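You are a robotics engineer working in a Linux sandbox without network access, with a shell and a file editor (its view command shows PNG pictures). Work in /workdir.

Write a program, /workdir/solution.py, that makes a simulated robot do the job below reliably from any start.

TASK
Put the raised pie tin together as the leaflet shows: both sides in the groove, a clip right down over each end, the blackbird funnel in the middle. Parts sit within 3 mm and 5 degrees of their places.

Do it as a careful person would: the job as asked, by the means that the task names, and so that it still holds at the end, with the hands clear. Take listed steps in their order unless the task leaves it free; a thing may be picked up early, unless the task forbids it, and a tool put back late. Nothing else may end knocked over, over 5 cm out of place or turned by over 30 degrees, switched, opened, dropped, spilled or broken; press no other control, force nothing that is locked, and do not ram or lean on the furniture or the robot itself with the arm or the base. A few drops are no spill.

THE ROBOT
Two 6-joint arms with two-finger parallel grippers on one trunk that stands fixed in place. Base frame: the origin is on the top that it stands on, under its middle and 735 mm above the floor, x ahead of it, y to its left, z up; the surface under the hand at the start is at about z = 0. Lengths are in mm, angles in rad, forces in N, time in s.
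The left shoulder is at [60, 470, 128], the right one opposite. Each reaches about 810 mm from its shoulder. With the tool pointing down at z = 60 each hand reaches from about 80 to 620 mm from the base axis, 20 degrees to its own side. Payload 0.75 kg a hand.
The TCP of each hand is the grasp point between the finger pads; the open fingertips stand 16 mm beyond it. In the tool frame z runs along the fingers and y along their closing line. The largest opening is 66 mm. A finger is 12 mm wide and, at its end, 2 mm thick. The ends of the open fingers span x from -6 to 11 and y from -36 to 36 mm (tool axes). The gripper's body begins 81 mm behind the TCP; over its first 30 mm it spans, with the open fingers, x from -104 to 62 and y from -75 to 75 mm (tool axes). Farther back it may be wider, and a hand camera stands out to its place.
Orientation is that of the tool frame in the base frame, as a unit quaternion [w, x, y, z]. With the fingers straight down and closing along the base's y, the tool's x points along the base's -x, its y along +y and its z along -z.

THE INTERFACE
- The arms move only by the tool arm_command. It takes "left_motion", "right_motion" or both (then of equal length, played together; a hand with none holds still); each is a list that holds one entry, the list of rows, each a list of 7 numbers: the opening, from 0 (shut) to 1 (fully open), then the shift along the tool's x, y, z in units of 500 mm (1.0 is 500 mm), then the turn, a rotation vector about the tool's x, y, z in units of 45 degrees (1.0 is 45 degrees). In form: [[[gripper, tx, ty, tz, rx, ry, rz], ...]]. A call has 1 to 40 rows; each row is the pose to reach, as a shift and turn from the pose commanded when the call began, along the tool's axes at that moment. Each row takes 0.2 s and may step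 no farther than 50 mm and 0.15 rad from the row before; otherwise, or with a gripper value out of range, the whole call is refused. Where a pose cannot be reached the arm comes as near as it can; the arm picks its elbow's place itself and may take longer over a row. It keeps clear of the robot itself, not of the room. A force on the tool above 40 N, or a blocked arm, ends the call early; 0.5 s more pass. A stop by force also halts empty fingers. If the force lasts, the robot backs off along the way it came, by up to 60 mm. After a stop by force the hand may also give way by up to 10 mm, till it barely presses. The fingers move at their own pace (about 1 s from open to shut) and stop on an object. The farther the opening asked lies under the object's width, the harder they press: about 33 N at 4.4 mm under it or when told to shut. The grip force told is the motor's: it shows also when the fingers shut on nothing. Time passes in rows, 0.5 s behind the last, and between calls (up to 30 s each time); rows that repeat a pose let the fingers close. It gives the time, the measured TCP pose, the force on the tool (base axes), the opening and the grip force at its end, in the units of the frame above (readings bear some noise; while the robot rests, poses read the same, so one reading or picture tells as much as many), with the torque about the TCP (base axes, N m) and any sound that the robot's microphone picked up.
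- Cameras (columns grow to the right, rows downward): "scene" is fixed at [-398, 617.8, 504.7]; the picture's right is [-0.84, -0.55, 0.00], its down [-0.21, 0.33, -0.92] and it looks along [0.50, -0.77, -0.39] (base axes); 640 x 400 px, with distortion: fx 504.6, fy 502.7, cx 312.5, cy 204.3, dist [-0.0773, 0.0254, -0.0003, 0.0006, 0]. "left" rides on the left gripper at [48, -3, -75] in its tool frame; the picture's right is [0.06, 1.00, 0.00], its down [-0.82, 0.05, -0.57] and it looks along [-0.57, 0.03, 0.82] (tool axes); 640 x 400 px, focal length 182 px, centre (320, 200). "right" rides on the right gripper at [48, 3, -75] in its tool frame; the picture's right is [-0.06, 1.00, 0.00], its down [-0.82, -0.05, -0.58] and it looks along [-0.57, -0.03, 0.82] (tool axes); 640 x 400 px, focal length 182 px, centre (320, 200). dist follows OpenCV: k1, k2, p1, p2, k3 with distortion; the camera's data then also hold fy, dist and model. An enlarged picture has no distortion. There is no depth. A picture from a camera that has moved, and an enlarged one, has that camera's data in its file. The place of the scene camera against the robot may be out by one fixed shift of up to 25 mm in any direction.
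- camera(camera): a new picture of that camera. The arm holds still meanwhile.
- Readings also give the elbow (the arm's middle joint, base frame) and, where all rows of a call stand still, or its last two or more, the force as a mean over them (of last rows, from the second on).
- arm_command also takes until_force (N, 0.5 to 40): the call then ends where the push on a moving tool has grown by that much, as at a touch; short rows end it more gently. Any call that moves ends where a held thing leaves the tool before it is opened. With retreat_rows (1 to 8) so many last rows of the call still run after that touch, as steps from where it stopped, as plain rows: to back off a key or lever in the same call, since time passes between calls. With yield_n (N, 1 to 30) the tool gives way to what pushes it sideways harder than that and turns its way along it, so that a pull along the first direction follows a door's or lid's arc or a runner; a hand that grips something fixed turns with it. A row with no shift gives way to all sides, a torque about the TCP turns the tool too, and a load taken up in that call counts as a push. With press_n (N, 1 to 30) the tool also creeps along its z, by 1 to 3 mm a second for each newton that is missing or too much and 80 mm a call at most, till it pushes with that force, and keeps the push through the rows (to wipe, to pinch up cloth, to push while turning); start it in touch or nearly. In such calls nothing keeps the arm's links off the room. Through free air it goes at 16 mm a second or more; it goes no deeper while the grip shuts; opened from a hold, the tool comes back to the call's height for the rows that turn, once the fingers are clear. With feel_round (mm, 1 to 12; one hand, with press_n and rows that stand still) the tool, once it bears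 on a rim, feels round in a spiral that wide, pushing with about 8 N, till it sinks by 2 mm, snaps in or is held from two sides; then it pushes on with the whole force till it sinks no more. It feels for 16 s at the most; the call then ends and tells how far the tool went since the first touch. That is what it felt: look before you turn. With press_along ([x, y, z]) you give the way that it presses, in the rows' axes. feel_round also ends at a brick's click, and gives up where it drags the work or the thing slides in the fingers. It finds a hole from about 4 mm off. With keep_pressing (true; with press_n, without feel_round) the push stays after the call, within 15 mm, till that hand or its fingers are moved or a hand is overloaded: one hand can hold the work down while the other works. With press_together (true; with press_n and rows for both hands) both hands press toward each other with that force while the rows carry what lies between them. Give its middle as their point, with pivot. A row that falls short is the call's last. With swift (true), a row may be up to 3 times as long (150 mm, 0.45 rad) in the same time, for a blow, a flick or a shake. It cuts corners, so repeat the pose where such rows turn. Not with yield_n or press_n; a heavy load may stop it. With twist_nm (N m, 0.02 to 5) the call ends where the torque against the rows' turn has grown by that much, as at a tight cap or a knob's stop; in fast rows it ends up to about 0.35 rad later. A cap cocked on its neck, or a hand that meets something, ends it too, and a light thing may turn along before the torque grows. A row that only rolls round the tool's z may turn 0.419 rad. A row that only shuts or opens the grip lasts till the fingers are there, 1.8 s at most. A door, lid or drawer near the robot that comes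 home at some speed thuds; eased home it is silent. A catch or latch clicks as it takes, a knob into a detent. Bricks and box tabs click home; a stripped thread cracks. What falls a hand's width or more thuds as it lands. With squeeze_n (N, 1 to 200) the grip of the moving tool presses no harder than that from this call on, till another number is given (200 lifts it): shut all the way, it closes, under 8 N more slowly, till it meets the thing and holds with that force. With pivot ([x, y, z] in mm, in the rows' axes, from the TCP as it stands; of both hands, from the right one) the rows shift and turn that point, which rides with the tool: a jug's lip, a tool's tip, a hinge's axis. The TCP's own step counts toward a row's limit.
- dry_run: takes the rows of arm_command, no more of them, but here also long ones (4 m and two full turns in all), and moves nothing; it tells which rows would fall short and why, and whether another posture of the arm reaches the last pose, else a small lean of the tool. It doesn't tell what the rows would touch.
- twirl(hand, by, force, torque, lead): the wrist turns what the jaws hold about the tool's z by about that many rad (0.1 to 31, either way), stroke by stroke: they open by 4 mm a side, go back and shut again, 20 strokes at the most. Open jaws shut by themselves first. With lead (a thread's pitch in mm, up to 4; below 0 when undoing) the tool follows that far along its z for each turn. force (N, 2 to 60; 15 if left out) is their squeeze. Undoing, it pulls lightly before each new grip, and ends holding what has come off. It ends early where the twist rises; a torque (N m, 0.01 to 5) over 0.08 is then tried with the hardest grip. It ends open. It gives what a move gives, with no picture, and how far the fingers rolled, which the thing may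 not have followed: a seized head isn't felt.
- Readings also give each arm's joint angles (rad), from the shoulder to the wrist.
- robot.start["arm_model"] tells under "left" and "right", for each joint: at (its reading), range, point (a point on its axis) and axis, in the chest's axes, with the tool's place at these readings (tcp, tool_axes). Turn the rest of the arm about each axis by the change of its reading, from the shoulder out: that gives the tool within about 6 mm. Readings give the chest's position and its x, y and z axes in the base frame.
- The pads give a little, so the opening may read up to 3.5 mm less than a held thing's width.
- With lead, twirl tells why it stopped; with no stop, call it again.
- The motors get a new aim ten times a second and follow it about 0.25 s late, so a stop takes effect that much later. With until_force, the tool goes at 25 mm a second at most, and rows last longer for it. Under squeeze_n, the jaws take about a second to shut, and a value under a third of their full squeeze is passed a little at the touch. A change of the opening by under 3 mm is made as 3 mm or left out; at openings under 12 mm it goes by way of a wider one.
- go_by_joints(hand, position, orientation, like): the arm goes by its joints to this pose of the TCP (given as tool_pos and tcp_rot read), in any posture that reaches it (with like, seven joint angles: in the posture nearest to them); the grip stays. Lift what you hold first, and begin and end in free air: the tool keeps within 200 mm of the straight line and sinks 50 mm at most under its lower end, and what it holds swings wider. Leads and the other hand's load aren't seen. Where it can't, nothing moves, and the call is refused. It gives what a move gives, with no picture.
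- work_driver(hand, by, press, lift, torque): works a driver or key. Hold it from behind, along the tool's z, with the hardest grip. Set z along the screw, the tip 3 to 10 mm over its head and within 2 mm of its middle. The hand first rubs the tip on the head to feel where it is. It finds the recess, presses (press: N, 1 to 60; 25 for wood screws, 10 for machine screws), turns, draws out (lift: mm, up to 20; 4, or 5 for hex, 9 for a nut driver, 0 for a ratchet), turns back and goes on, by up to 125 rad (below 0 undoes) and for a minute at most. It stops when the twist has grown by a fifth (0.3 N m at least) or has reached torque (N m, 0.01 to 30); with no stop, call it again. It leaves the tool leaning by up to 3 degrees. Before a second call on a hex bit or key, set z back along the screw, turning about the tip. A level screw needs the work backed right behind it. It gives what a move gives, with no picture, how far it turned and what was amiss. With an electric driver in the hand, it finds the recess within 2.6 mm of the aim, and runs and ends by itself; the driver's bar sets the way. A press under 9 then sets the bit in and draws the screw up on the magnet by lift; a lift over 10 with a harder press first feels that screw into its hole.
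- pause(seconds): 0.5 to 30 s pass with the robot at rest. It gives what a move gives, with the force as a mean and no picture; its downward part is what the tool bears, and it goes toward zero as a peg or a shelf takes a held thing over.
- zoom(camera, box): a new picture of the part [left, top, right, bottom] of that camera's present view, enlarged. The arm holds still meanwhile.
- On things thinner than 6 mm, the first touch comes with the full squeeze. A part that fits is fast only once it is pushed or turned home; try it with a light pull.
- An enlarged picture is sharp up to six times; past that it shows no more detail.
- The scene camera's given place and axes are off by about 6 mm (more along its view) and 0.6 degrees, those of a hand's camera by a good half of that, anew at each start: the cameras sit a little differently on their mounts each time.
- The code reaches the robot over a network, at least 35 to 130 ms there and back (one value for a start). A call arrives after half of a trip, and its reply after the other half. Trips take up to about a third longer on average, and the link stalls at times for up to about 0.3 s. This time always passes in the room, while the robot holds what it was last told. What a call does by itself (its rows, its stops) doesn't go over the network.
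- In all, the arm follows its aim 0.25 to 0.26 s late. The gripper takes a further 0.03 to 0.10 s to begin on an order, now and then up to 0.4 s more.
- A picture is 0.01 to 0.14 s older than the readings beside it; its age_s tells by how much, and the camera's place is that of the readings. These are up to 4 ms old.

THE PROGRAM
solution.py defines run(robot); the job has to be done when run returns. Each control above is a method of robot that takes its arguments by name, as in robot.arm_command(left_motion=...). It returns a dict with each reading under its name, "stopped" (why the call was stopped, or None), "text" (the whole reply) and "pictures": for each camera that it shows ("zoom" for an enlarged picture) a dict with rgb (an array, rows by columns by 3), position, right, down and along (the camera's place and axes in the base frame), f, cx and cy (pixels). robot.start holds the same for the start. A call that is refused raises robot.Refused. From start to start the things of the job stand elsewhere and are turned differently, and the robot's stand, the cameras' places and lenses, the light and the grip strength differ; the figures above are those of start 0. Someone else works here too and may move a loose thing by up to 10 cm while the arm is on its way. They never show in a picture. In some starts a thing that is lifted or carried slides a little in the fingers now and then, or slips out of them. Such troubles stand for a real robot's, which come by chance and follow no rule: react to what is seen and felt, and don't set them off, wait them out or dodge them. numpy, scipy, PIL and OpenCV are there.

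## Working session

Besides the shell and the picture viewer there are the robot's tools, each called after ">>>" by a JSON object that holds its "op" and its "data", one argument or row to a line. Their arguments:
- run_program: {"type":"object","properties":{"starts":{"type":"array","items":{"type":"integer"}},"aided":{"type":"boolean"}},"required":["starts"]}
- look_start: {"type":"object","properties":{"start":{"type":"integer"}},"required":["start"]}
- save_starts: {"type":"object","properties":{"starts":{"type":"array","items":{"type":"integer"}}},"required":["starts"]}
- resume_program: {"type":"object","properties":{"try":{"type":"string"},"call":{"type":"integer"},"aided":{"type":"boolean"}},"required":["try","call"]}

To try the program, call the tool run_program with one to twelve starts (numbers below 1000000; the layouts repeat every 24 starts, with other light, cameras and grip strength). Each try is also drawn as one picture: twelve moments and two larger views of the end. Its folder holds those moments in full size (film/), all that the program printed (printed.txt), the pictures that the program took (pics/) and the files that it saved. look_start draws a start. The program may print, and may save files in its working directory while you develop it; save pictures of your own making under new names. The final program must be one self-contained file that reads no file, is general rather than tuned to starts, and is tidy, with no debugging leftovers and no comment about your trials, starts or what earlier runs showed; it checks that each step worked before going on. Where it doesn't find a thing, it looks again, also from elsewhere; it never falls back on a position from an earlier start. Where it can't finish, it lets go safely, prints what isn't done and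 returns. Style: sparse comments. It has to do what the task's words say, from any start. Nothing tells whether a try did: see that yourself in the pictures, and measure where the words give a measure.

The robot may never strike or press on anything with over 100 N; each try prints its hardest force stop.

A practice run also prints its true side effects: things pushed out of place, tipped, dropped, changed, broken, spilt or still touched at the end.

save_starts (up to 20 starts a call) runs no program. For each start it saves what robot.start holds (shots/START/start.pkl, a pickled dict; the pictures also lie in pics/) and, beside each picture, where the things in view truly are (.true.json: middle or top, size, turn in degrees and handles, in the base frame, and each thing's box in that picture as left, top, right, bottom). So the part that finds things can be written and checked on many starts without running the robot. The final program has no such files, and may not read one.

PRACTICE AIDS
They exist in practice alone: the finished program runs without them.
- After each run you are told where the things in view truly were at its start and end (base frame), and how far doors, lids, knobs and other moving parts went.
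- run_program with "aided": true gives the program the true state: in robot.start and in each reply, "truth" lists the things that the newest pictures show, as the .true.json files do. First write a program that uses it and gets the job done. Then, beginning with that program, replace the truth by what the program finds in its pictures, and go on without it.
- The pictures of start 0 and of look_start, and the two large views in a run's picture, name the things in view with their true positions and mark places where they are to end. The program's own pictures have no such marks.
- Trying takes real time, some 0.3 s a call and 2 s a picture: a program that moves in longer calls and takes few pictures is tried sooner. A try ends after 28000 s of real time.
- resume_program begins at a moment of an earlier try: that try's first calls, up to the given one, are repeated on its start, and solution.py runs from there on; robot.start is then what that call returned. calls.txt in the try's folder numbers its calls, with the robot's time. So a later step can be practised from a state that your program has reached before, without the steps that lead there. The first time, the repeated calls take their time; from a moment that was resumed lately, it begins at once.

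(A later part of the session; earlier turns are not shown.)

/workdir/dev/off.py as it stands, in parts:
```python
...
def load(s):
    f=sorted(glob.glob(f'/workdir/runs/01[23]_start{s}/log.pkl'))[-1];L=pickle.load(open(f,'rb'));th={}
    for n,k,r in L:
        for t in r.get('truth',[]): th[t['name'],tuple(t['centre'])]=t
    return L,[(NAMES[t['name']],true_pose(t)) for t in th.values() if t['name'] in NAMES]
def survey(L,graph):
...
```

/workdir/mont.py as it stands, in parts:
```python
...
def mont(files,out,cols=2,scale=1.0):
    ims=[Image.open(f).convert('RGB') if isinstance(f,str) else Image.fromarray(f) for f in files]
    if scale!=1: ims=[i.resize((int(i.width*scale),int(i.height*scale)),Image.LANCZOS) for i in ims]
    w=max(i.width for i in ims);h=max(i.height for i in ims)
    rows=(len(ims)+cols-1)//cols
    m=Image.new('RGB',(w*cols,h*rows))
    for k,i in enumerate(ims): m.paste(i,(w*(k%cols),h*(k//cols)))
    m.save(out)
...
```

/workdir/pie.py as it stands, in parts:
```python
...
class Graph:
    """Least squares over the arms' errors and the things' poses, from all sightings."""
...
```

```bash
cd /workdir; cat src/p2.py src/p3.py
```

```text
# ---------------------------------------------------------------- shapes

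BRIGHT, ON_TABLE, DARK, WARM, RIDGE = range(5)
EDGE = np.dtype([("point", float, 3), ("tangent", float, 3), ("outward", float, 3),
                 ("faces", float, (2, 3)), ("kind", int), ("outline", bool)])


def creases(corners, spacing):
    """Points along a convex piece's edges, with their direction and the two faces that meet there."""
    hull = ConvexHull(corners)
    for face, neighbours in enumerate(hull.neighbors):
        for k, other in enumerate(neighbours):
            faces = hull.equations[[face, other], :3]
            if other > face and faces[0] @ faces[1] < 0.99999:
                a, b = hull.points[np.delete(hull.simplices[face], k)]
                count = max(1, round(np.linalg.norm(b - a) / spacing))
                for share in (np.arange(count) + 0.5) / count:
                    yield a + share * (b - a), unit(b - a), faces


def outline(corners, kind, spacing, keep=lambda point: True):
    """Edges that show wherever they bound a convex piece."""
    return [(point, tangent, unit(faces.sum(0)), faces, kind, True)
            for point, tangent, faces in creases(corners, spacing) if keep(point)]


def line(points, outward, kind, facing=None):
    """A fixed edge; with facing, it shows only from that side."""
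    points = np.asarray(points, float)
    outward = np.broadcast_to(outward, points.shape)
    faces = [(Z, -Z)] * len(points) if facing is None else [(n, 0 * n) for n in facing]
    return [(p, t, o, f, kind, False)
            for p, t, o, f in zip(points, unit(np.gradient(points, axis=0)), outward, faces)]


def box(xs, ys, zs):
    return np.array(list(itertools.product(xs, ys, zs)), float)


def circle(count):
    angles = np.arange(count) * 2 * np.pi / count
    return np.stack([np.cos(angles), np.sin(angles), 0 * angles], 1)


def lathe(profile, count=20):
    return np.vstack([radius * circle(count) + z * Z for z, radius in profile])


class Body:
    """Convex pieces, for clearance and hiding, and the edges that a camera can fit."""

    def __init__(self, pieces, edges=(), spacing=14):
        planes = [np.unique(ConvexHull(p).equations.round(4), axis=0) for p in pieces]
        self.planes = np.vstack(planes)
        self.firsts = np.cumsum([0] + [len(p) for p in planes[:-1]])
        self.corners = np.vstack(pieces)
        points = np.vstack([self.corners] + [[c[0] for c in creases(p, spacing)] for p in pieces])
        self.points = points[np.unique((points / 5).round(), axis=0, return_index=True)[1]]
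        self.centre = (self.corners.min(0) + self.corners.max(0)) / 2
        self.radius = np.linalg.norm(self.corners - self.centre, axis=1).max()
        self.edges = np.array(list(edges), EDGE)

    def clearance(self, points):
        near = points[np.linalg.norm(points - self.centre, axis=1) < self.radius + FAR]
        heights = near @ self.planes[:, :3].T + self.planes[:, 3]
        return np.maximum.reduceat(heights, self.firsts, axis=1).min(initial=FAR)

    def hides(self, eye, points, margin=0.0, beyond=-2.0):
        """Which lines of sight meet the body, up to so far beyond their points."""
        start = self.planes[:, :3] @ eye + self.planes[:, 3] - margin
        closing = (eye - points) @ self.planes[:, :3].T
        crossing = start / np.where(np.abs(closing) < 1e-9, 1e-9, closing)
        enter = np.maximum.reduceat(np.where(closing > -1e-9, crossing, 0), self.firsts, axis=1)
        leave = np.minimum.reduceat(np.where(closing > -1e-9, np.inf, crossing), self.firsts, axis=1)
        end = 1 + beyond / np.linalg.norm(eye - points, axis=1)
        return (np.maximum(enter, 0) < np.minimum(leave, end[:, None])).any(1)


FAR = 40.0


def gap(these, those):
    """The least clearance between two lists of (body, pose), up to FAR."""
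    least = FAR
    for (a, A), (b, B) in itertools.product(these, those):
        if np.linalg.norm(apply(A, a.centre) - apply(B, b.centre)) < a.radius + b.radius + least:
            T = inverse(B) @ A
            least = min(least, b.clearance(apply(T, a.points)), a.clearance(apply(inverse(T), b.points)))
    return least


ARC_CENTRE, WALL_RADIUS, PLATE_RADIUS = 42.67, 90.6, 109.1
GROOVE_FLOOR, ISLAND_TOP, RING_TOP = 4.0, 11.0, 17.0
SIDE_HEIGHT, FLANGE_END, CLIP_PLACE = 75.0, 102.0, 90.0
SLOT_DEPTH, CLIP_HEIGHT, BLADE_TOP = 50.0, 68.0, 66.0


def arc(radius, z, count, share=1.0):
    """One of the two curves of the tin's oval, and its outward directions."""
    angles = np.arccos(ARC_CENTRE / radius) * share * np.linspace(-1, 1, count)
    outward = np.stack([np.sin(angles), np.cos(angles), 0 * angles], 1)
    return radius * outward + [0, -ARC_CENTRE, z], outward


def oval(radius, heights, count=11):
    half = np.vstack([arc(radius, z, count)[0] for z in heights])
    return np.vstack([half, half * [-1, -1, 1]])


def make_base():
    points, outward = arc(PLATE_RADIUS, 3.7, 56, 0.97)
    edges = [e for flip in ([1, 1, 1], [-1, -1, 1]) for e in line(points * flip, outward * flip, ON_TABLE)]
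    return Body([oval(PLATE_RADIUS, (0, GROOVE_FLOOR)), oval(96.5, (1, ISLAND_TOP)),
                 lathe([(1, 20.3), (RING_TOP, 20.3)], 10)], edges)


def make_side():
    inner, outer = (arc(WALL_RADIUS + d, 0, 11, s)[0] for d, s in ((-1.1, 1), (1.1, 0.975)))
    walls = [np.vstack([inner[k:k + 2], outer[k:k + 2]]) for k in range(10)]
    walls += [box((79 * s, FLANGE_END * s), (0, 2.4), (0,)) for s in (-1, 1)]
    rim, outward = arc(WALL_RADIUS, SIDE_HEIGHT - 0.2, 56, 0.94)
    edges = line(rim, Z, RIDGE)
    for s in (-1, 1):
        edges += line([(s * x, 1.0, SIDE_HEIGHT - 0.2) for x in np.arange(83, 99, 2.5)], Z, RIDGE)
        foot = arc(WALL_RADIUS + 1.2 * s, 1.2, 28, 0.9)
        edges += line(foot[0], Z, RIDGE, facing=s * foot[1] - 0.2 * Z)
    return Body([np.vstack([w, w + SIDE_HEIGHT * Z]) for w in walls], edges)


def make_funnel():
    trunk = lathe([(0, 16.2), (30, 16.5), (45, 16), (56, 13.5), (70, 9.8)])
    head = lathe([(69, 9.8), (77, 10), (83, 9.7), (89, 7.5), (92, 3)], 12)
    beak = [np.vstack([lathe([(0, 3)], 8) + root, tip]) for root, tip in BEAK]
    edges = outline(trunk, DARK, 4, lambda p: 15 < p[2] < 69) + outline(head, DARK, 3, lambda p: 70 < p[2] < 89)
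    edges += outline(trunk, BRIGHT, 4, lambda p: 1 < p[2] < 11)
    for z, outward in ((0, -Z), (12, Z)):
        edges += line(16.2 * circle(32) + z * Z, outward, BRIGHT, facing=circle(32) - 0.03 * Z)
    for cone in beak:
        edges += outline(cone, WARM, 2, lambda p: p[2] > 93)
    return Body([trunk, head, *beak], edges)


def make_clip():
    def prism(section):
        return np.array([(x, y, z) for x in (-4.5, 4.5) for y, z in section], float)

    half = [(5.4, SLOT_DEPTH), (8, 56.5), (8, 63), (6, 66.5), (2.5, CLIP_HEIGHT)]
    pieces = [prism([(s * y, z) for y, z in half for s in (-1, 1)])]
    prong = [(5, 0), (6.9, 0), (5.4, SLOT_DEPTH), (2.8, SLOT_DEPTH), (2.8, 6)]
    pieces += [prism([(s * y, z) for y, z in prong]) for s in (-1, 1)]
    return Body(pieces, [e for p in pieces for e in outline(p, WARM, 2.5)], spacing=8)


def make_holder():
    plate = box((-55, 55), (-25, 25), (0, 10))
    blades = [box((x - 8, x + 8), (-2.4, 2.4), (1, BLADE_TOP)) for x in (-30, 30)]
    return Body([plate, *blades], outline(plate, WARM, 4))


def make_finger(s):
    """The finger on side s of the tool's y, with its pad at y = 0."""
    sections = [((-1.5, 8), 2, 16), ((-6, 11), 7, 0), ((-14, 21), 31, -42), ((-16, 24), 36, -81)]
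    return Body([np.vstack([box(xs, (0, s * thickness), (z,)) for xs, thickness, z in sections])], spacing=9)


def make_fingertips():
    """The outline of the fully open fingers as their own camera sees it."""
    edges = []
    for s in (-1, 1):
        for a, b, outward in FINGER_LINES:
            edges += line(np.linspace(a, b, 8) * [1, s, 1], np.multiply(outward, [1, s, 1]), DARK)
    return Body([box((-1, 1), (-1, 1), (-200, -199))], edges)


BEAK = [((0, -2, 90), (0, -2, 104)), ((0, 3, 90), (0, 10, 103))]
FINGER_LINES = [((7, 33.05, 16), (-0.5, 33.05, 16), (0, -1, 1)),
                ((-2, 33.3, 14), (-5.5, 33.6, -4), (-1, -1, 0)),
                ((9.2, 35.5, 14), (16.8, 47, -19), (1, 0, 0))]

BASE, SIDE, FUNNEL, CLIP, HOLDER = make_base(), make_side(), make_funnel(), make_clip(), make_holder()
LEAFLET = Body([np.vstack([box((-210, 210), (-97, 97), (0,)), box((-210, 210), (36, 46), (265,))])], spacing=30)
FINGERS, FINGERTIPS = {s: make_finger(s) for s in (-1, 1)}, make_fingertips()
PALM = Body([box((-38, 38), (-75, 75), (-111, -81)), box((-106, -30), (-25, 25), (-152, -102)),
             box((-34, 34), (-34, 34), (-228, -111))], spacing=20)
LENS = Body([box((34, 62), (-16, 16), (-95, -66))])
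LIMB = Body([box((-32, 32), (-36, 36), (-20, 310))], spacing=35)
POLE = Body([lathe([(0, 48), (95, 48)], 10), lathe([(90, 36), (135, 30)], 8),
             np.vstack([lathe([(100, 24)], 8), lathe([(700, 24)], 8) - 170 * X])], spacing=30)
PEDESTAL = Body([lathe([(0, 108), (16, 108)], 8), lathe([(0, 76), (160, 70)], 8),
                 box((-190, -60), (-55, 55), (0, 75))], spacing=30)


# ---------------------------------------------------------------- estimation

class Unknown:
    """Numbers that the graph estimates; their prior is zero."""

    def __init__(self, graph, sigma):
        self.value, self.sigma = np.zeros(len(sigma)), np.asarray(sigma, float)
        self.index = graph.add(self)


class Link(Unknown):
    """An uncertain pose in a chain of poses."""

    def __init__(self, graph, prior, sigma):
        super().__init__(graph, sigma)
        self.prior = prior

    def pose(self):
        return self.prior @ from_twist(self.value)

    def extend(self, T):
        T = T @ self.pose()
        return T, adjoint(T)


class Stance:
    """The start of a chain: a hand at given joint readings."""

    def __init__(self, hand, q):
        self.hand, self.q, self.load, self.index = hand, q, hand.gravity(q), hand.errors.index

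    def extend(self, _):
        axes, origins, T = self.hand.frames(self.q + self.hand.error(self.load))
        twists = np.hstack([np.cross(origins, axes), axes]).T
        return T, np.hstack([twists, twists * self.load])


def chain_pose(chain):
    T = np.eye(4)
    for element in chain:
        T = element.extend(T)[0]
    return T


class Graph:
    """Least squares over the arms' errors and the things' poses, from all sightings."""

    def __init__(self):
        self.unknowns, self.sightings, self.covariance = [], [], np.zeros((0, 0))

    def add(self, unknown):
        first = len(self.covariance)
        self.covariance = block_diag(self.covariance, np.diag(unknown.sigma ** 2))
        self.unknowns.append(unknown)
        return slice(first, len(self.covariance))

    def relative(self, origin, target):
        """The pose of one chain's end from the other's, and its derivative in the target's frame."""
        ends, J = [], np.zeros((6, len(self.covariance)))
        for chain, sign in ((origin, -1), (target, 1)):
            T = np.eye(4)
            for element in chain:
                T, columns = element.extend(T)
                J[:, element.index] += sign * columns
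            ends.append(T)
        return inverse(ends[0]) @ ends[1], adjoint(inverse(ends[1])) @ J

    def predict(self, origin, target):
        T, J = self.relative(origin, target)
        return T, J @ self.covariance @ J.T

    def solve(self, rounds=2):
        sigma = np.concatenate([u.sigma for u in self.unknowns])
        for _ in range(rounds):
            rows, misses = [np.diag(1 / sigma)], [np.concatenate([u.value for u in self.unknowns]) / sigma]
            for camera, target, match in self.sightings:
                T, J = self.relative(camera, target)
                miss = match.weights @ to_twist(inverse(match.T) @ T) + match.miss
                trust = 1 if match.fresh else (1 + (miss @ miss / 25) ** 2) ** -0.25
                rows.append(trust * match.weights @ J)
                misses.append(trust * miss)
            A = np.vstack(rows) * sigma
            self.covariance = np.linalg.inv(A.T @ A) * np.outer(sigma, sigma)
            step = -self.covariance @ (np.concatenate(misses) @ A / sigma)
            for u in self.unknowns:
                u.value = u.value + step[u.index]
            for _, _, match in self.sightings:
                match.fresh = False


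class Hand(Arm):
    """An arm with its calibration: true poses instead of read ones."""

    def __init__(self, robot, name, graph):
        super().__init__(robot, name)
        self.graph, self.held, self.tint = graph, None, np.array([75.0, 100.0, 130.0])
        self.errors = Unknown(graph, [0.015, 0.02, 0.02, 0.05, 0.05, 0.05, 1e-3, 0.02, 0.025, 0.08, 0.08, 0.05])
        data = robot.start["pictures"][name]
        left, _, right = np.linalg.svd(np.stack([data["right"], data["down"], data["along"]], 1))
        camera = pose(data["position"], left @ right)
        self.mount = Link(graph, inverse(self.forward(self.q)) @ camera, spread((2.4, 2.4, 4.5), 0.4))
        self.renew()

    def renew(self):
        """Allows for a new small error, as after a long move or a change of load."""
        self.drift, self.drift_q = Link(self.graph, np.eye(4), spread(0.3, 0.08)), self.q

    def error(self, load):
        return self.errors.value[:6] + self.errors.value[6:] * load

    def chain(self):
        if np.linalg.norm(self.q - self.drift_q) > 0.6:
            self.renew()
        return [Stance(self, self.q), self.drift]

    def tool(self, q=None):
        q = self.q if q is None else q
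        return self.forward(q + self.error(self.gravity(q))) @ self.drift.pose()

    def joints(self, T):
        """The readings at which the tool truly has this pose, or None."""
        true = self.backward(T @ inverse(self.drift.pose()))
        q = true - self.error(self.gravity(true - self.error(self.gravity(true))))
        return q if (q > LOWEST).all() and (q < HIGHEST).all() and true[2] > BEND + 0.05 else None

    def bodies(self, q=None, opening=None):
        """The fingers, the rest of the hand and the two limbs."""
        q = self.q if q is None else q
        opening = self.width if opening is None else opening
        axes, origins, _ = self.frames(q)
        T = self.tool(q)
        parts = [(FINGERS[s], T @ pose(s * opening / 2 * Y)) for s in (-1, 1)] + [(PALM, T), (LENS, T)]
        for a, b in (origins[2:4], origins[1:3]):
            along = unit(b - a)
            parts.append((LIMB, pose(a, np.stack([np.cross(axes[1], along), axes[1], along], 1))))
        return parts


class Thing:
    """A thing on the table, on another thing or in a hand."""

    def __init__(self, name, body):
        self.name, self.body, self.parent, self.link = name, body, None, None

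    def put(self, graph, parent, T, sigma):
        self.parent, self.link = parent, Link(graph, T, sigma)

    def chain(self):
        return (self.parent.chain() if self.parent else []) + [self.link]

    def known(self):
        return self.link is not None and (not isinstance(self.parent, Thing) or self.parent.known())

    def pose(self):
        return chain_pose(self.chain())
```

```bash
cd /workdir; cat src/p4.py; cat dev/off.py dev/c3.py dev/wrap.py; cat solution.py
```

```text
# ---------------------------------------------------------------- vision

def ramp(value, low, high):
    return np.clip((value - low) / (high - low), 0, 1)


def warmth(colours):
    return (colours[..., 0] - colours[..., 2]) / (colours[..., 0] + colours[..., 2] + 0.2)


class Picture:
    """A hand camera's picture, with colours relative to the table top's."""

    def __init__(self, hand, other, data):
        rgb = data["rgb"].astype(np.float32)
        self.hand, self.f = hand, data["f"]
        self.size = np.array(rgb.shape[1::-1])
        self.centre = np.array([data["cx"], data["cy"]]) - 0.5
        r, g, b = rgb[::4, ::4].reshape(-1, 3).T
        blue = (b > 1.2 * r) & (g > 1.07 * r) & (b > 0.97 * g) & (b > 50)
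        if blue.mean() > 0.05:
            tint = np.median([r[blue], g[blue], b[blue]], axis=1)
            hand.tint = tint if self.f < 250 else hand.tint * tint[1] / hand.tint[1]
        self.colours = rgb / hand.tint.astype(np.float32)
        self.chain = hand.chain() + [hand.mount]
        self.own = [(body, inverse(hand.tool()) @ T) for body, T in hand.bodies()[:2]]
        self.others = other.bodies() + hand.bodies()[4:]

    def pose(self):
        return chain_pose(self.chain)

    def project(self, points):
        return points[..., :2] / np.maximum(points[..., 2:], 1) * self.f + self.centre

    def covers(self, points):
        pixels = self.project(points)
        return (points[..., 2] > 15) & ((pixels > 3) & (pixels < self.size - 4)).all(-1)

    def robot(self):
        """The robot's parts in the camera's frame."""
        to_camera, from_tool = inverse(self.pose()), inverse(self.hand.mount.pose())
        return [(b, from_tool @ T) for b, T in self.own] + [(b, to_camera @ T) for b, T in self.others]


def visible_edges(body, T, blockers, covers):
    """The edges of a body that a camera sees; all poses are in the camera's frame."""
    eye = inverse(T)[:3, 3]
    facing = np.einsum("nkj,nj->nk", body.edges["faces"], eye - body.edges["point"]) > 0
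    edges = body.edges[(facing[:, 0] != facing[:, 1]) & covers(apply(T, body.edges["point"]))]
    sight = unit(edges["point"] - eye)
    edges = edges[np.linalg.norm(np.cross(sight, edges["tangent"]), axis=1) > 0.2]
    outside = edges["point"] + 0.4 * edges["outward"] * edges["outline"][:, None]
    edges = edges[~body.hides(eye, outside, -0.2, np.where(edges["outline"], 1000.0, -2.5))]
    middle = apply(T, body.centre)
    for blocker, B in blockers:
        centre = apply(B, blocker.centre)
        share = np.clip(centre @ middle / (middle @ middle), 0, 1)
        if len(edges) and np.linalg.norm(centre - share * middle) < blocker.radius + body.radius:
            back = inverse(B)
            edges = edges[~blocker.hides(back[:3, 3], apply(back @ T, edges["point"]), 1.0, -4.0)]
    return edges


def edge_geometry(edges, T, f):
    """Each edge point in the camera's frame, its outward direction in the picture, and how far
    it moves that way, in pixels, with a twist of the body."""
    R, points = T[:3, :3], apply(T, edges["point"])
    across = np.cross(points, edges["tangent"] @ R.T)
    across *= np.where(((edges["outward"] @ R.T) * across).sum(1) < 0, -1, 1)[:, None]
    across /= np.linalg.norm(across[:, :2], axis=1, keepdims=True) + 1e-9
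    slope = across * (f / np.maximum(points[:, 2:], 1)) @ R
    return points, across[:, :2], np.hstack([slope, np.cross(edges["point"], slope)])


def edge_response(picture, edges, pixels, normals, offsets, grain, scale):
    """How strongly, and how clearly, each edge shows at offsets of half a grain along its normal."""
    spots = pixels[:, None] + offsets[:, None] * normals[:, None]
    aside = grain * normals[:, None, ::-1] * [1, -1]
    colours = sum(cv2.remap(picture.colours, (spots + k * aside).astype(np.float32), None, cv2.INTER_LINEAR,
                            borderMode=cv2.BORDER_REPLICATE) for k in (-1, 0, 1)) / 3
    kind = edges["kind"][:, None]
    value = np.select([kind == DARK, kind == WARM], [-colours.mean(-1), warmth(colours)], colours[..., 0])
    response = -6 * gaussian_filter1d(value, 2, order=1, mode="nearest")
    level = np.where(kind == WARM, 0.4, np.abs(gaussian_filter1d(value, 5, mode="nearest")) + 0.15)

    def beside(profiles, millimetres):
        shift = np.sign(millimetres) * (np.abs(millimetres) * 2 * scale / grain + 3).round().astype(int)
        return np.take_along_axis(profiles, (np.arange(len(offsets)) + shift[:, None]).clip(0, len(offsets) - 1), 1)

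    smooth = gaussian_filter1d(value, 1.5, mode="nearest")
    height = np.where(kind == RIDGE, 2 * (smooth - np.maximum(beside(smooth, -1), beside(smooth, 1))), response)
    clarity = np.tanh(np.maximum(height, 0) / level / 0.4)
    clarity *= np.where(kind == ON_TABLE, ramp(beside(warmth(colours), 4), 0.2, 0.1), 1)
    crest = gaussian_filter1d(value, max(1.5, 1.3 * np.median(scale) / grain), mode="nearest")
    return np.where(kind == RIDGE, crest, response), clarity


class Match:
    """A body's pose in a camera's frame, from its edges and a Gaussian expectation."""

    def __init__(self, picture, body, T, covariance, blockers, rng):
        self.T, self.count, self.share, self.fresh = T, 0, 0.0, True
        prior, doubt, step = np.linalg.inv(covariance), covariance, np.zeros(6)
        for stage in range(7):
            if stage in (0, 3):
                edges = visible_edges(body, self.T, blockers, picture.covers)
                if len(edges) < 8:
                    return
            points, normals, J = edge_geometry(edges, self.T, picture.f)
            scale = picture.f / np.maximum(points[:, 2], 15)
            grain = max(0.7, 0.25 * np.median(scale))
            reach = min(3 * np.sqrt(((J @ doubt) * J).sum(1).max()), 90 * grain)
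            offsets = np.arange(-(n := int(2 * reach / grain) + 14), n + 1) * grain / 2
            response, score = edge_response(picture, edges, picture.project(points), normals, offsets, grain, scale)
            move, window = np.zeros(6), max(2 * grain, reach / 5)
            if reach > 3 * grain:
                move = self.search(score, J, doubt, prior, step, grain, window, rng)
            found, clarity = self.peaks(response, score, offsets, J @ move, window)
            noise = np.hypot(0.35, 0.15 * scale) * max(1, np.sqrt(len(edges) / 25))
            for spread_ in np.geomspace(window, max(grain, window / 3), 4):
                weight = clarity / noise ** 2 / (1 + ((found - J @ move) / spread_) ** 2) ** 2
                information = J.T @ (J * weight[:, None])
                move = np.linalg.solve(information + prior, J.T @ (weight * found) - prior @ step)
            step = step + move
            self.T, doubt = T @ from_twist(step), doubt * 0.2
        left = found - J @ move
        agreeing = (np.abs(left) < 1.3 * grain) & (clarity > 0.3)
        self.count, self.share = agreeing.sum(), agreeing.mean()
        self.surprise = np.sqrt(step @ prior @ step)
        self.edges, self.agreeing, self.left = edges, agreeing, left
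        self.summarise(J * np.sqrt(weight)[:, None], left * np.sqrt(weight))

    @staticmethod
    def search(score, J, doubt, prior, step, grain, window, rng):
        """The likeliest of many random moves."""
        tolerant = cv2.dilate(score.astype(np.float32), np.ones((1, 2 * int(window / grain) + 1), np.uint8))
        moves = rng.standard_normal((1500, 6)) @ np.linalg.cholesky(doubt).T * rng.uniform(0, 1.5, (1500, 1))
        columns = (moves @ J.T * 2 / grain + score.shape[1] / 2).astype(int).clip(0, score.shape[1] - 1)
        support = tolerant[np.arange(len(J)), columns].mean(1)
        return moves[np.argmax(60 * support - 0.5 * (((moves + step) @ prior) * (moves + step)).sum(1))]

    @staticmethod
    def peaks(response, score, offsets, expected, window):
        before, here, after = response[:, :-2], response[:, 1:-1], response[:, 2:]
        nearness = np.exp(-0.5 * ((offsets[1:-1] - expected[:, None]) / window) ** 2)
        merit = score[:, 1:-1] * ((here >= before) & (here > after)) * (nearness > 0.05)
        best = np.arange(len(merit)), (merit * nearness).argmax(1)
        bend = np.minimum(before[best] - 2 * here[best] + after[best], -1e-9)
        fine = np.clip((before[best] - after[best]) / (2 * bend), -0.5, 0.5) * (offsets[1] - offsets[0])
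        return offsets[1:-1][best[1]] + fine, merit[best]

    def summarise(self, J, left):
        """Condenses the edges into six weighted equations, with a floor for model and reading errors."""
        Q, R = np.linalg.qr(J)
        lever = adjoint(inverse(self.T)) * spread(0.1, 0.045)
        floor = np.diag(spread(0.12, 0.08) ** 2) + lever @ lever.T
        whiten = np.linalg.inv(np.linalg.cholesky(np.eye(6) + R @ floor @ R.T))
        self.weights, self.miss = whiten @ R, -whiten @ Q.T @ left
import sys; sys.path[:0]=['/workdir','/workdir/dev']
import os; os.environ['OPENBLAS_NUM_THREADS']='1'
from pie import *
import pickle,glob,time
from mont import mont
np.set_printoptions(precision=2,suppress=True,linewidth=170)
NAMES={'pie tin base':BASE,'fluted tin side':SIDE,'blackbird pie funnel':FUNNEL,'copper clip':CLIP,'clip holder':HOLDER,'leaflet':LEAFLET}
def true_pose(t):
    b=NAMES[t['name']];T=pose(t['centre'],rot_z(t['yaw']*DEG))
    return T@pose([0,-24.5 if b is SIDE else 0,-t['size'][2]/2])
def load(s):
    f=sorted(glob.glob(f'/workdir/runs/01[23]_start{s}/log.pkl'))[-1];L=pickle.load(open(f,'rb'));th={}
    for n,k,r in L:
        for t in r.get('truth',[]): th[t['name'],tuple(t['centre'])]=t
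    return L,[(NAMES[t['name']],true_pose(t)) for t in th.values() if t['name'] in NAMES]
def survey(L,graph):
    class R: start=L[0][2]
    H={n:Hand(R,n,graph) for n in('left','right')};P=[]
    for n,k,r in L[1:]:
        if n=='camera':
            h=k['camera'];P.append(Picture(H[h],H['left' if h=='right' else 'right'],r['pictures'][h]));P[-1].rgb=r['pictures'][h]['rgb']
        else:
            for h in H.values(): h.read(r)
    return H,P
def draw(p,items,k=3,crop=True,size=420):
    """items: (body,T cam frame,edges or None,agreeing or None)"""
    pts=[];cols=[]
    for b,T,e,ok in items:
        if e is None: e=visible_edges(b,T,[],p.covers)
        u=p.project(apply(T,e['point']));pts+=list(u);cols+=[(0,255,0) if ok is not None and ok[i] else (255,0,0) for i in range(len(u))]
    pts=np.array(pts).reshape(-1,2);rgb=p.rgb if hasattr(p,'rgb') else np.clip(p.colours*p.hand.tint,0,255).astype(np.uint8)
    if crop and len(pts): c=(pts.min(0)+pts.max(0))/2;k=size/(np.ptp(pts,axis=0).max()*1.2+10);o=size/2-k*c;sz=(size,size)
    else: o=np.zeros(2);sz=(int(640*k),int(400*k))
    im=cv2.warpAffine(rgb,np.array([[k,0,o[0]],[0,k,o[1]]],float),sz,flags=cv2.INTER_CUBIC)
    for u,c in zip(pts,cols): cv2.circle(im,tuple(((u*k+o)*16).astype(int)),20,c,-1,cv2.LINE_AA,4)
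    return im
from off import *
BN={v:k for k,v in NAMES.items()}
def calib(s,verbose=False):
    rng=np.random.default_rng(0)
    L,th=load(s);g=Graph();H,P=survey(L,g);things=[];out=[]
    for b,T in th:
        t=Thing(BN[b],b);t.put(g,None,T,spread((.5,.5,.1),(.05,.05,.4)));things.append(t)
    def see(p,body,chain,bl):
        T,C=g.predict(p.chain,chain);m=Match(p,body,T,C+np.diag(spread(.3,.1)**2),bl,rng)
        if m.count>=12 and m.share>(.85 if body is BASE else .7): g.sightings.append((p.chain,chain,m));g.solve()
        return m
    for p in P[:4]+P[-2:]: see(p,FINGERTIPS,p.chain[:-1],[])
    for body in (BASE,SIDE,HOLDER,FUNNEL,CLIP):
        for t in things:
            if t.body is body:
                for i,p in enumerate(P):
                    I=inverse(p.pose());bl=p.robot()+[(o.body,I@o.pose()) for o in things if o is not t]+[(POLE,I)]
                    m=see(p,body,t.chain(),bl)
                    if hasattr(m,'edges'): out.append((t,i,p,m))
    return g,H,P,things,out
if __name__=='__main__':
    ims=[]
    for s in map(int,sys.argv[1:]):
        t0=time.time();g,H,P,things,out=calib(s)
        print(s,round(time.time()-t0,1),' '.join(f'{t.name.split()[-1][:2]}{i}:{m.count}/{len(m.edges)}' for t,i,p,m in out))
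        ims+=[draw(p,[(t.body,m.T,m.edges,m.agreeing)],size=230) for t,i,p,m in out]
    mont(ims,'/tmp/m.png',8)
import pickle,sys,time
class Log:
    def __init__(s,r): s._r=r;s.start=r.start;s.Refused=r.Refused;s.log=[('start',{},dict(r.start))];s.n=0
    def __getattr__(s,name):
        f=getattr(s._r,name)
        def g(**k):
            r=f(**k);s.n+=1;s.log.append((name,k,dict(r)));return r
        return g
    def save(s): pickle.dump(s.log,open('log.pkl','wb'))
import sys; sys.path[:0]=['/workdir/src','/workdir/dev']
from p1 import *
from wrap import Log
SURVEY=[((280,260,275),0,-4),((220,110,265),80,-4),((240,260,275),0,14),((185,290,265),10,31)]
def run(robot):
    r=Log(robot);A=[Arm(r,n) for n in('left','right')]
    for views in(SURVEY[:1],SURVEY[1:]):
      for a in A:
        for (x,y,z),yaw,pitch in views:
            q=a.backward(pose([x,y*a.side,z],rot_z(-a.side*yaw*DEG)@rot_y(pitch*DEG)@DOWN))
            assert (q>LOWEST).all() and (q<HIGHEST).all(),q
            s=a.follow([q]);r.camera(camera=a.name)
            if s: print(s)
    r.save()
```

View /workdir/start0/pics/000_scene.png

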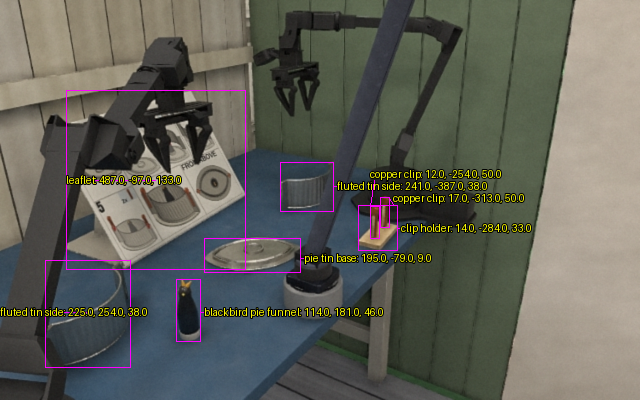

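```bash
cd /workdir; ls runs | tr '\n' ' '; cat mont.py; cat > dev/d0.py <<'E'
from off import *
s=int(sys.argv[1]);L,th=load(s);g=Graph();H,P=survey(L,g)
mont([p.rgb for p in P],'/tmp/m.png',3)
E
cd dev; python d0.py 24; ls ../runs/006*/pics | head -40; cat ../runs/012_start24/calls.txt | head -30
```

```text
002_start1 004_start17 005_start17 006_start17 007_start17 007_start2 007_start9 008_start2 009_start2 009_start5 010_start2 011_start0 011_start22 011_start8 012_start24 012_start25 012_start26 012_start27 012_start28 012_start29 012_start30 012_start31 012_start32 012_start33 012_start34 012_start35 013_start36 013_start37 013_start38 013_start39 013_start40 013_start41 013_start42 013_start43 013_start44 013_start45 013_start46 013_start47 import sys
from PIL import Image
def mont(files,out,cols=2,scale=1.0):
    ims=[Image.open(f).convert('RGB') if isinstance(f,str) else Image.fromarray(f) for f in files]
    if scale!=1: ims=[i.resize((int(i.width*scale),int(i.height*scale)),Image.LANCZOS) for i in ims]
    w=max(i.width for i in ims);h=max(i.height for i in ims)
    rows=(len(ims)+cols-1)//cols
    m=Image.new('RGB',(w*cols,h*rows))
    for k,i in enumerate(ims): m.paste(i,(w*(k%cols),h*(k//cols)))
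    m.save(out)
if __name__=='__main__':
    mont(sys.argv[4:],sys.argv[1],int(sys.argv[2]),float(sys.argv[3]))
000_left.json
000_left.png
000_right.json
000_right.png
000_scene.json
000_scene.png
002_zoom.json
002_zoom.png
003_zoom.json
003_zoom.png
004_zoom.json
004_zoom.png
005_zoom.json
005_zoom.png
006_zoom.json
006_zoom.png
007_zoom.json
007_zoom.png
010_right.json
010_right.png
011_zoom.json
011_zoom.png
012_zoom.json
012_zoom.png
013_zoom.json
013_zoom.png
015_right.json
015_right.png
016_zoom.json
016_zoom.png
017_zoom.json
017_zoom.png
018_zoom.json
018_zoom.png
022_right.json
022_right.png
023_zoom.json
023_zoom.png
024_zoom.json
024_zoom.png
1 3.8 s arm_command
2 3.9 s camera
3 7.0 s arm_command
4 7.1 s camera
5 11.7 s arm_command
6 11.8 s camera
7 16.4 s arm_command
8 16.4 s camera
9 18.9 s arm_command
10 18.9 s camera
11 23.4 s arm_command
12 23.4 s camera
13 28.0 s arm_command
14 28.1 s camera
15 30.5 s arm_command
16 30.6 s camera
```

View /tmp/m.png

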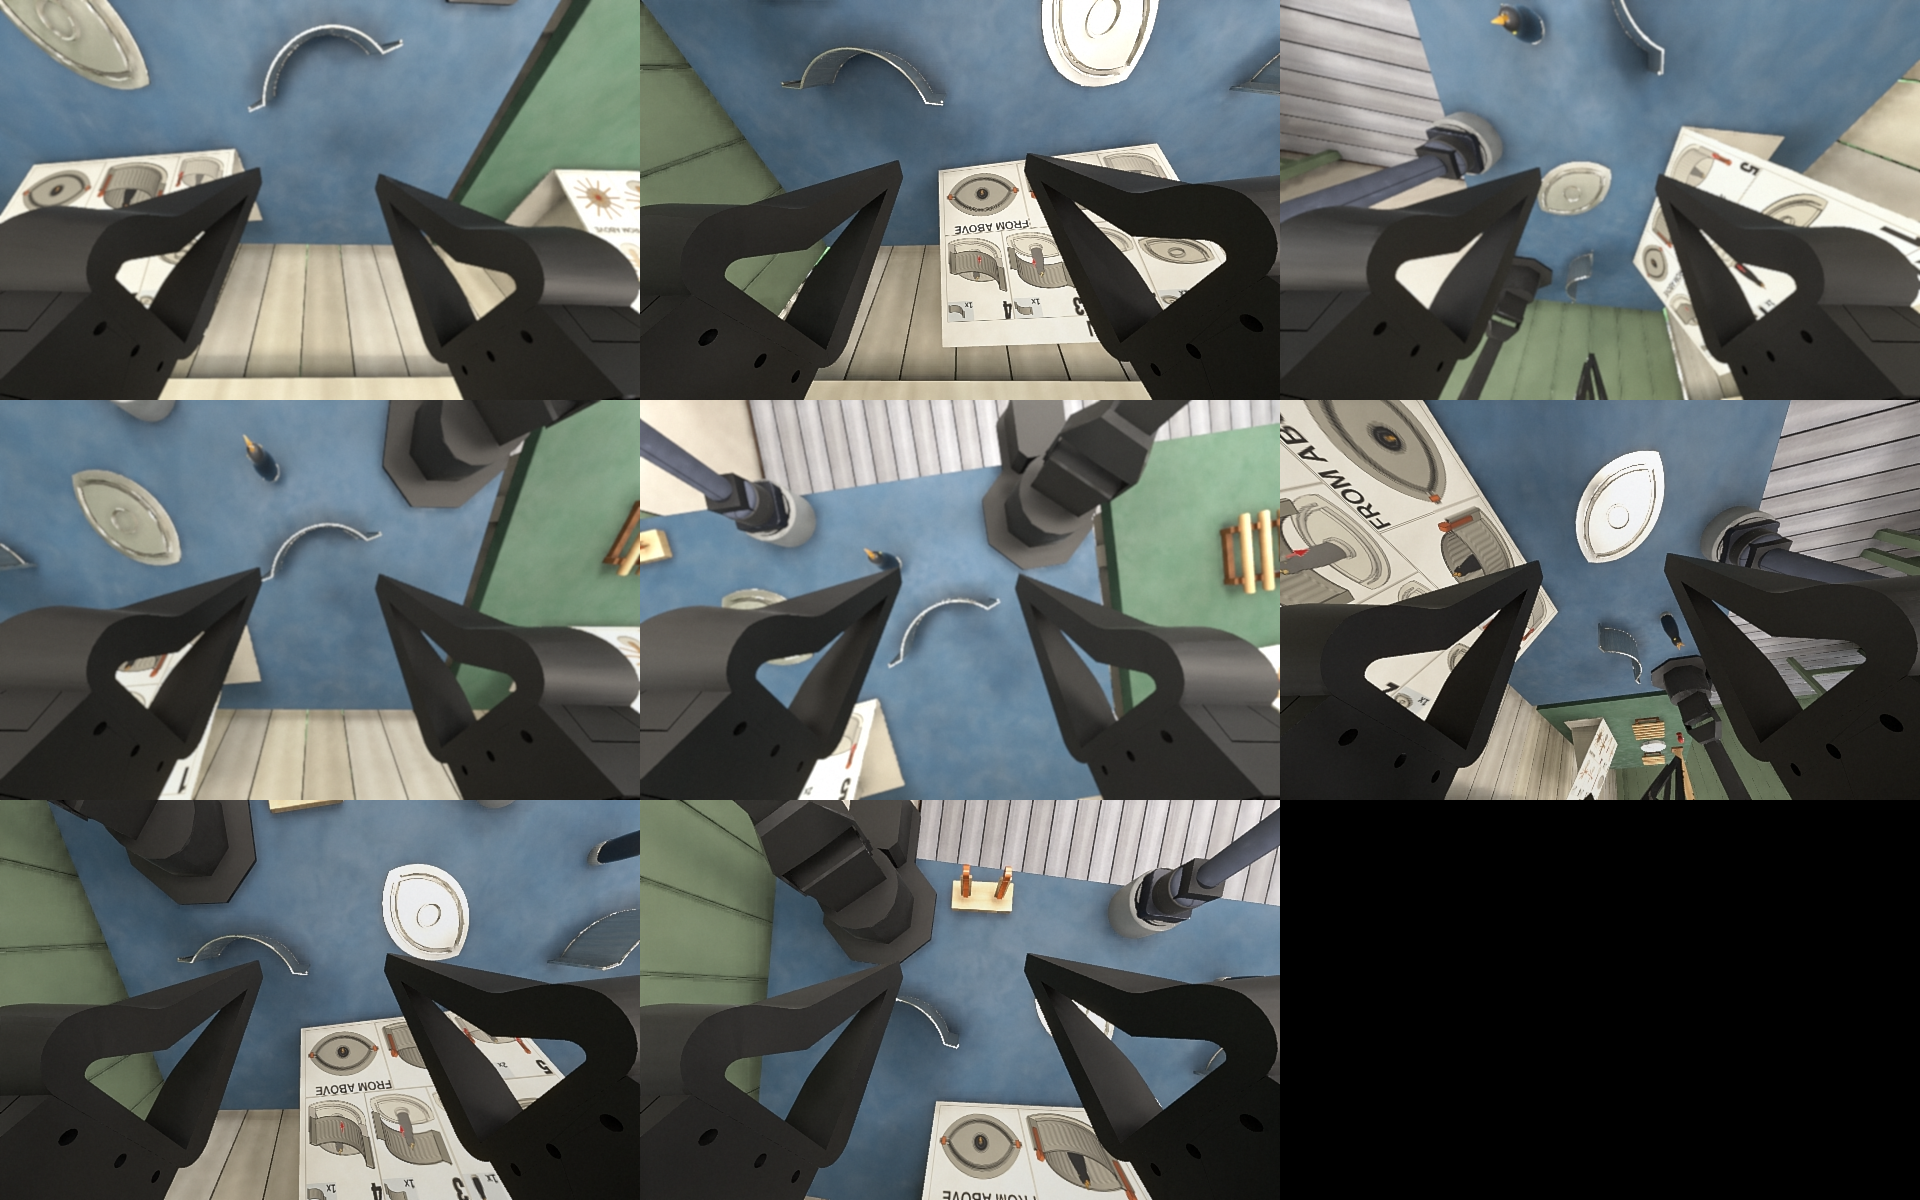

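```bash
cd /workdir; for d in runs/002* runs/004* runs/005* runs/006* runs/007* runs/008* runs/009* runs/010* runs/011*; do echo $d $(ls $d/pics/*.png | wc -l); done; python mont.py /tmp/m.png 6 0.5 $(ls runs/006_start17/pics/*zoom.png | head -36); ls runs/006_start17/pics/*zoom.png | head -36 | xargs -n1 basename | tr '\n' ' '; cat shots/0/pics/*scene.true.json | head -c 2500
```

```text
runs/002_start1 3
runs/004_start17 12
runs/005_start17 17
runs/006_start17 42
runs/007_start17 59
runs/007_start2 59
runs/007_start9 59
runs/008_start2 3
runs/009_start2 3
runs/009_start5 3
runs/010_start2 3
runs/011_start0 11
runs/011_start22 11
runs/011_start8 11
002_zoom.png 003_zoom.png 004_zoom.png 005_zoom.png 006_zoom.png 007_zoom.png 011_zoom.png 012_zoom.png 013_zoom.png 016_zoom.png 017_zoom.png 018_zoom.png 023_zoom.png 024_zoom.png 027_zoom.png 028_zoom.png 032_zoom.png 033_zoom.png 037_zoom.png 038_zoom.png 039_zoom.png 040_zoom.png 044_zoom.png 045_zoom.png 046_zoom.png 047_zoom.png 051_zoom.png 052_zoom.png 056_zoom.png 057_zoom.png {"time_s": 0.0, "things": [{"name": "pie tin base", "centre": [195.0, -79.0, 9.0], "size": [201.0, 133.0, 17.0], "yaw": 46.0, "tilt": 0, "foot_top_z": [0.0, 17.0], "box": [204, 238, 300, 272]}, {"name": "fluted tin side", "centre": [225.0, 254.0, 38.0], "size": [204.0, 49.0, 75.0], "yaw": 112.0, "tilt": 0, "foot_top_z": [0.0, 75.0], "box": [45, 260, 130, 367]}, {"name": "fluted tin side", "centre": [241.0, -387.0, 38.0], "size": [204.0, 49.0, 75.0], "yaw": 82.0, "tilt": 0, "foot_top_z": [0.0, 75.0], "box": [280, 162, 333, 211]}, {"name": "copper clip", "centre": [12.0, -254.0, 50.0], "size": [9.0, 16.0, 68.0], "yaw": -85.0, "tilt": 0, "foot_top_z": [16.0, 84.0], "box": [370, 206, 379, 238]}, {"name": "copper clip", "centre": [17.0, -313.0, 50.0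], "size": [9.0, 16.0, 68.0], "yaw": -85.0, "tilt": 0, "foot_top_z": [16.0, 84.0], "box": [380, 197, 389, 227]}, {"name": "blackbird pie funnel", "centre": [114.0, 181.0, 46.0], "size": [33.0, 33.0, 92.0], "yaw": -60.0, "tilt": 0, "foot_top_z": [0.0, 92.0], "box": [176, 279, 200, 341]}, {"name": "leaflet", "centre": [487.0, -97.0, 133.0], "size": [420.0, 193.0, 265.0], "yaw": -84.0, "tilt": 0, "foot_top_z": [0.0, 265.0], "box": [66, 90, 245, 269]}, {"name": "clip holder", "centre": [14.0, -284.0, 33.0], "size": [110.0, 50.0, 66.0], "yaw": -85.0, "tilt": 0, "foot_top_z": [0.0, 66.0], "box": [358, 205, 397, 250]}]}
```

View /tmp/m.png

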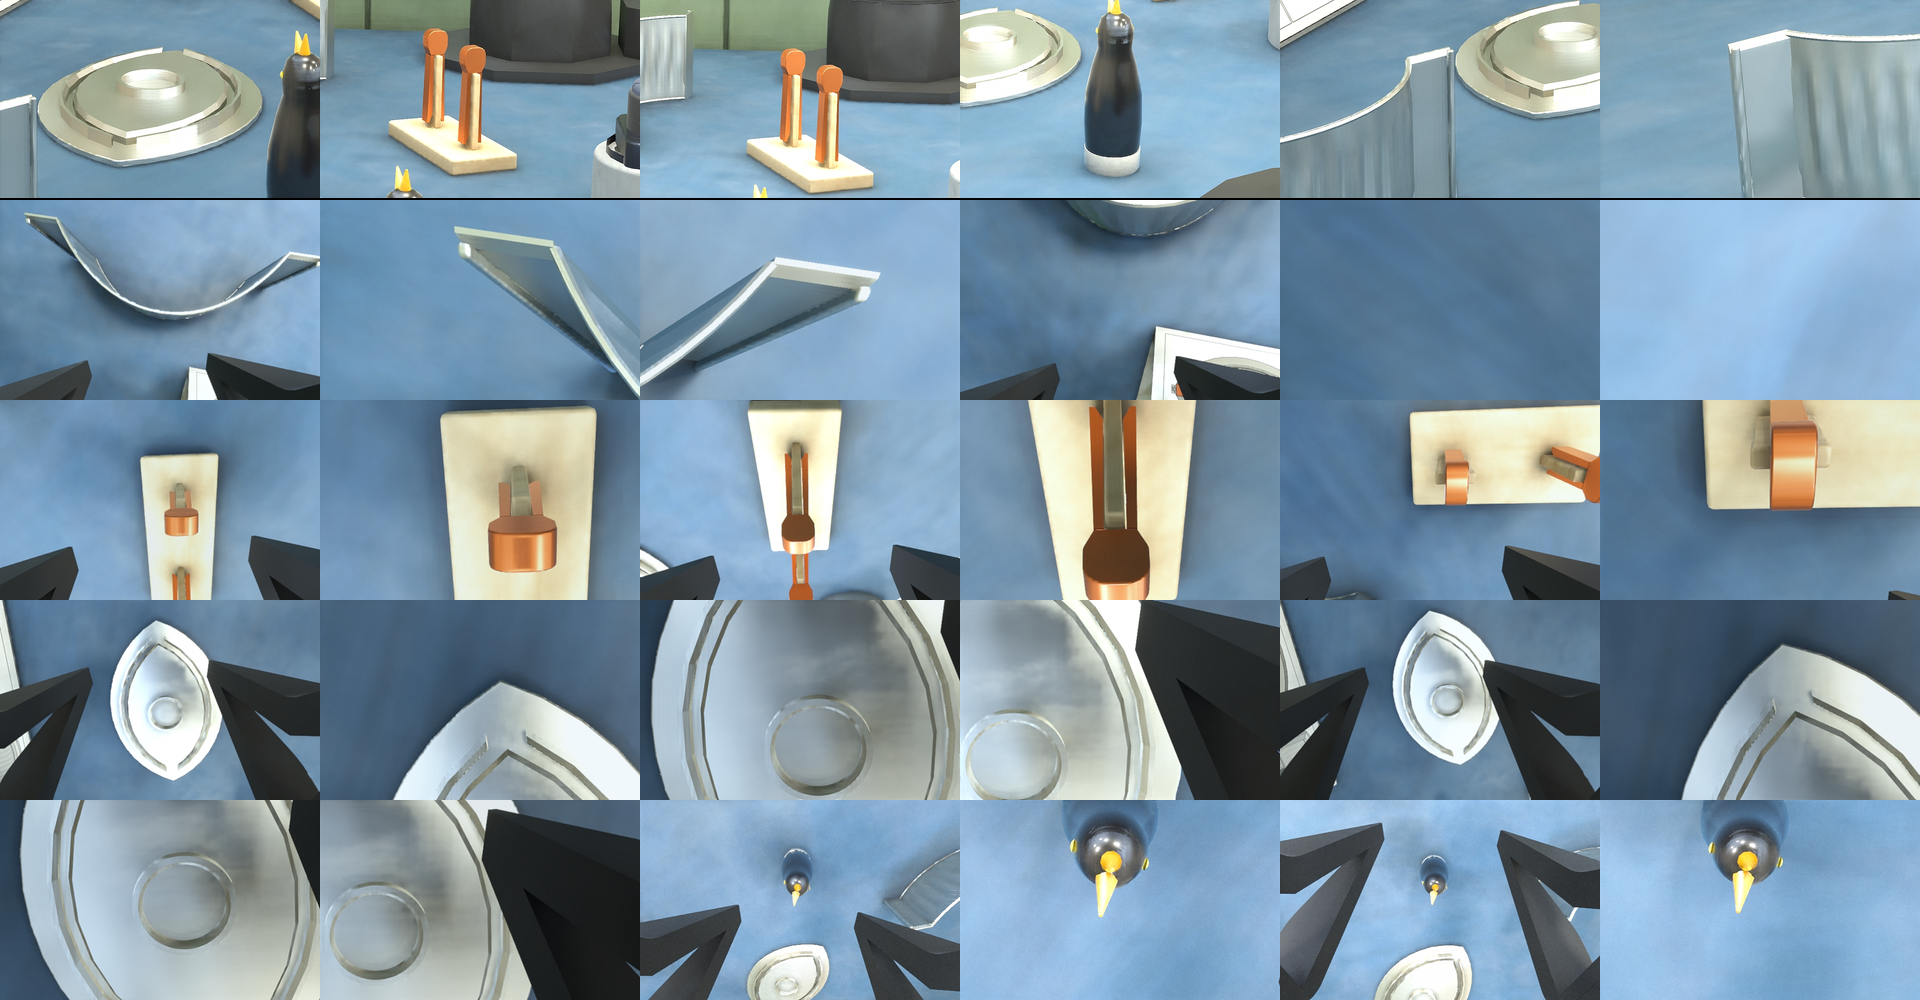

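```bash
cd /workdir; python mont.py /tmp/m.png 4 0.7 $(ls runs/004_start17/pics/*zoom.png runs/005_start17/pics/*zoom.png| head -16); ls runs/004_start17/pics/*zoom.png runs/005_start17/pics/*zoom.png | head -16
```

```text
runs/004_start17/pics/002_zoom.png
runs/004_start17/pics/003_zoom.png
runs/004_start17/pics/004_zoom.png
runs/004_start17/pics/005_zoom.png
runs/004_start17/pics/006_zoom.png
runs/004_start17/pics/007_zoom.png
runs/004_start17/pics/008_zoom.png
runs/004_start17/pics/009_zoom.png
runs/005_start17/pics/009_zoom.png
runs/005_start17/pics/010_zoom.png
runs/005_start17/pics/011_zoom.png
runs/005_start17/pics/019_zoom.png
runs/005_start17/pics/020_zoom.png
runs/005_start17/pics/021_zoom.png
runs/005_start17/pics/024_zoom.png
```

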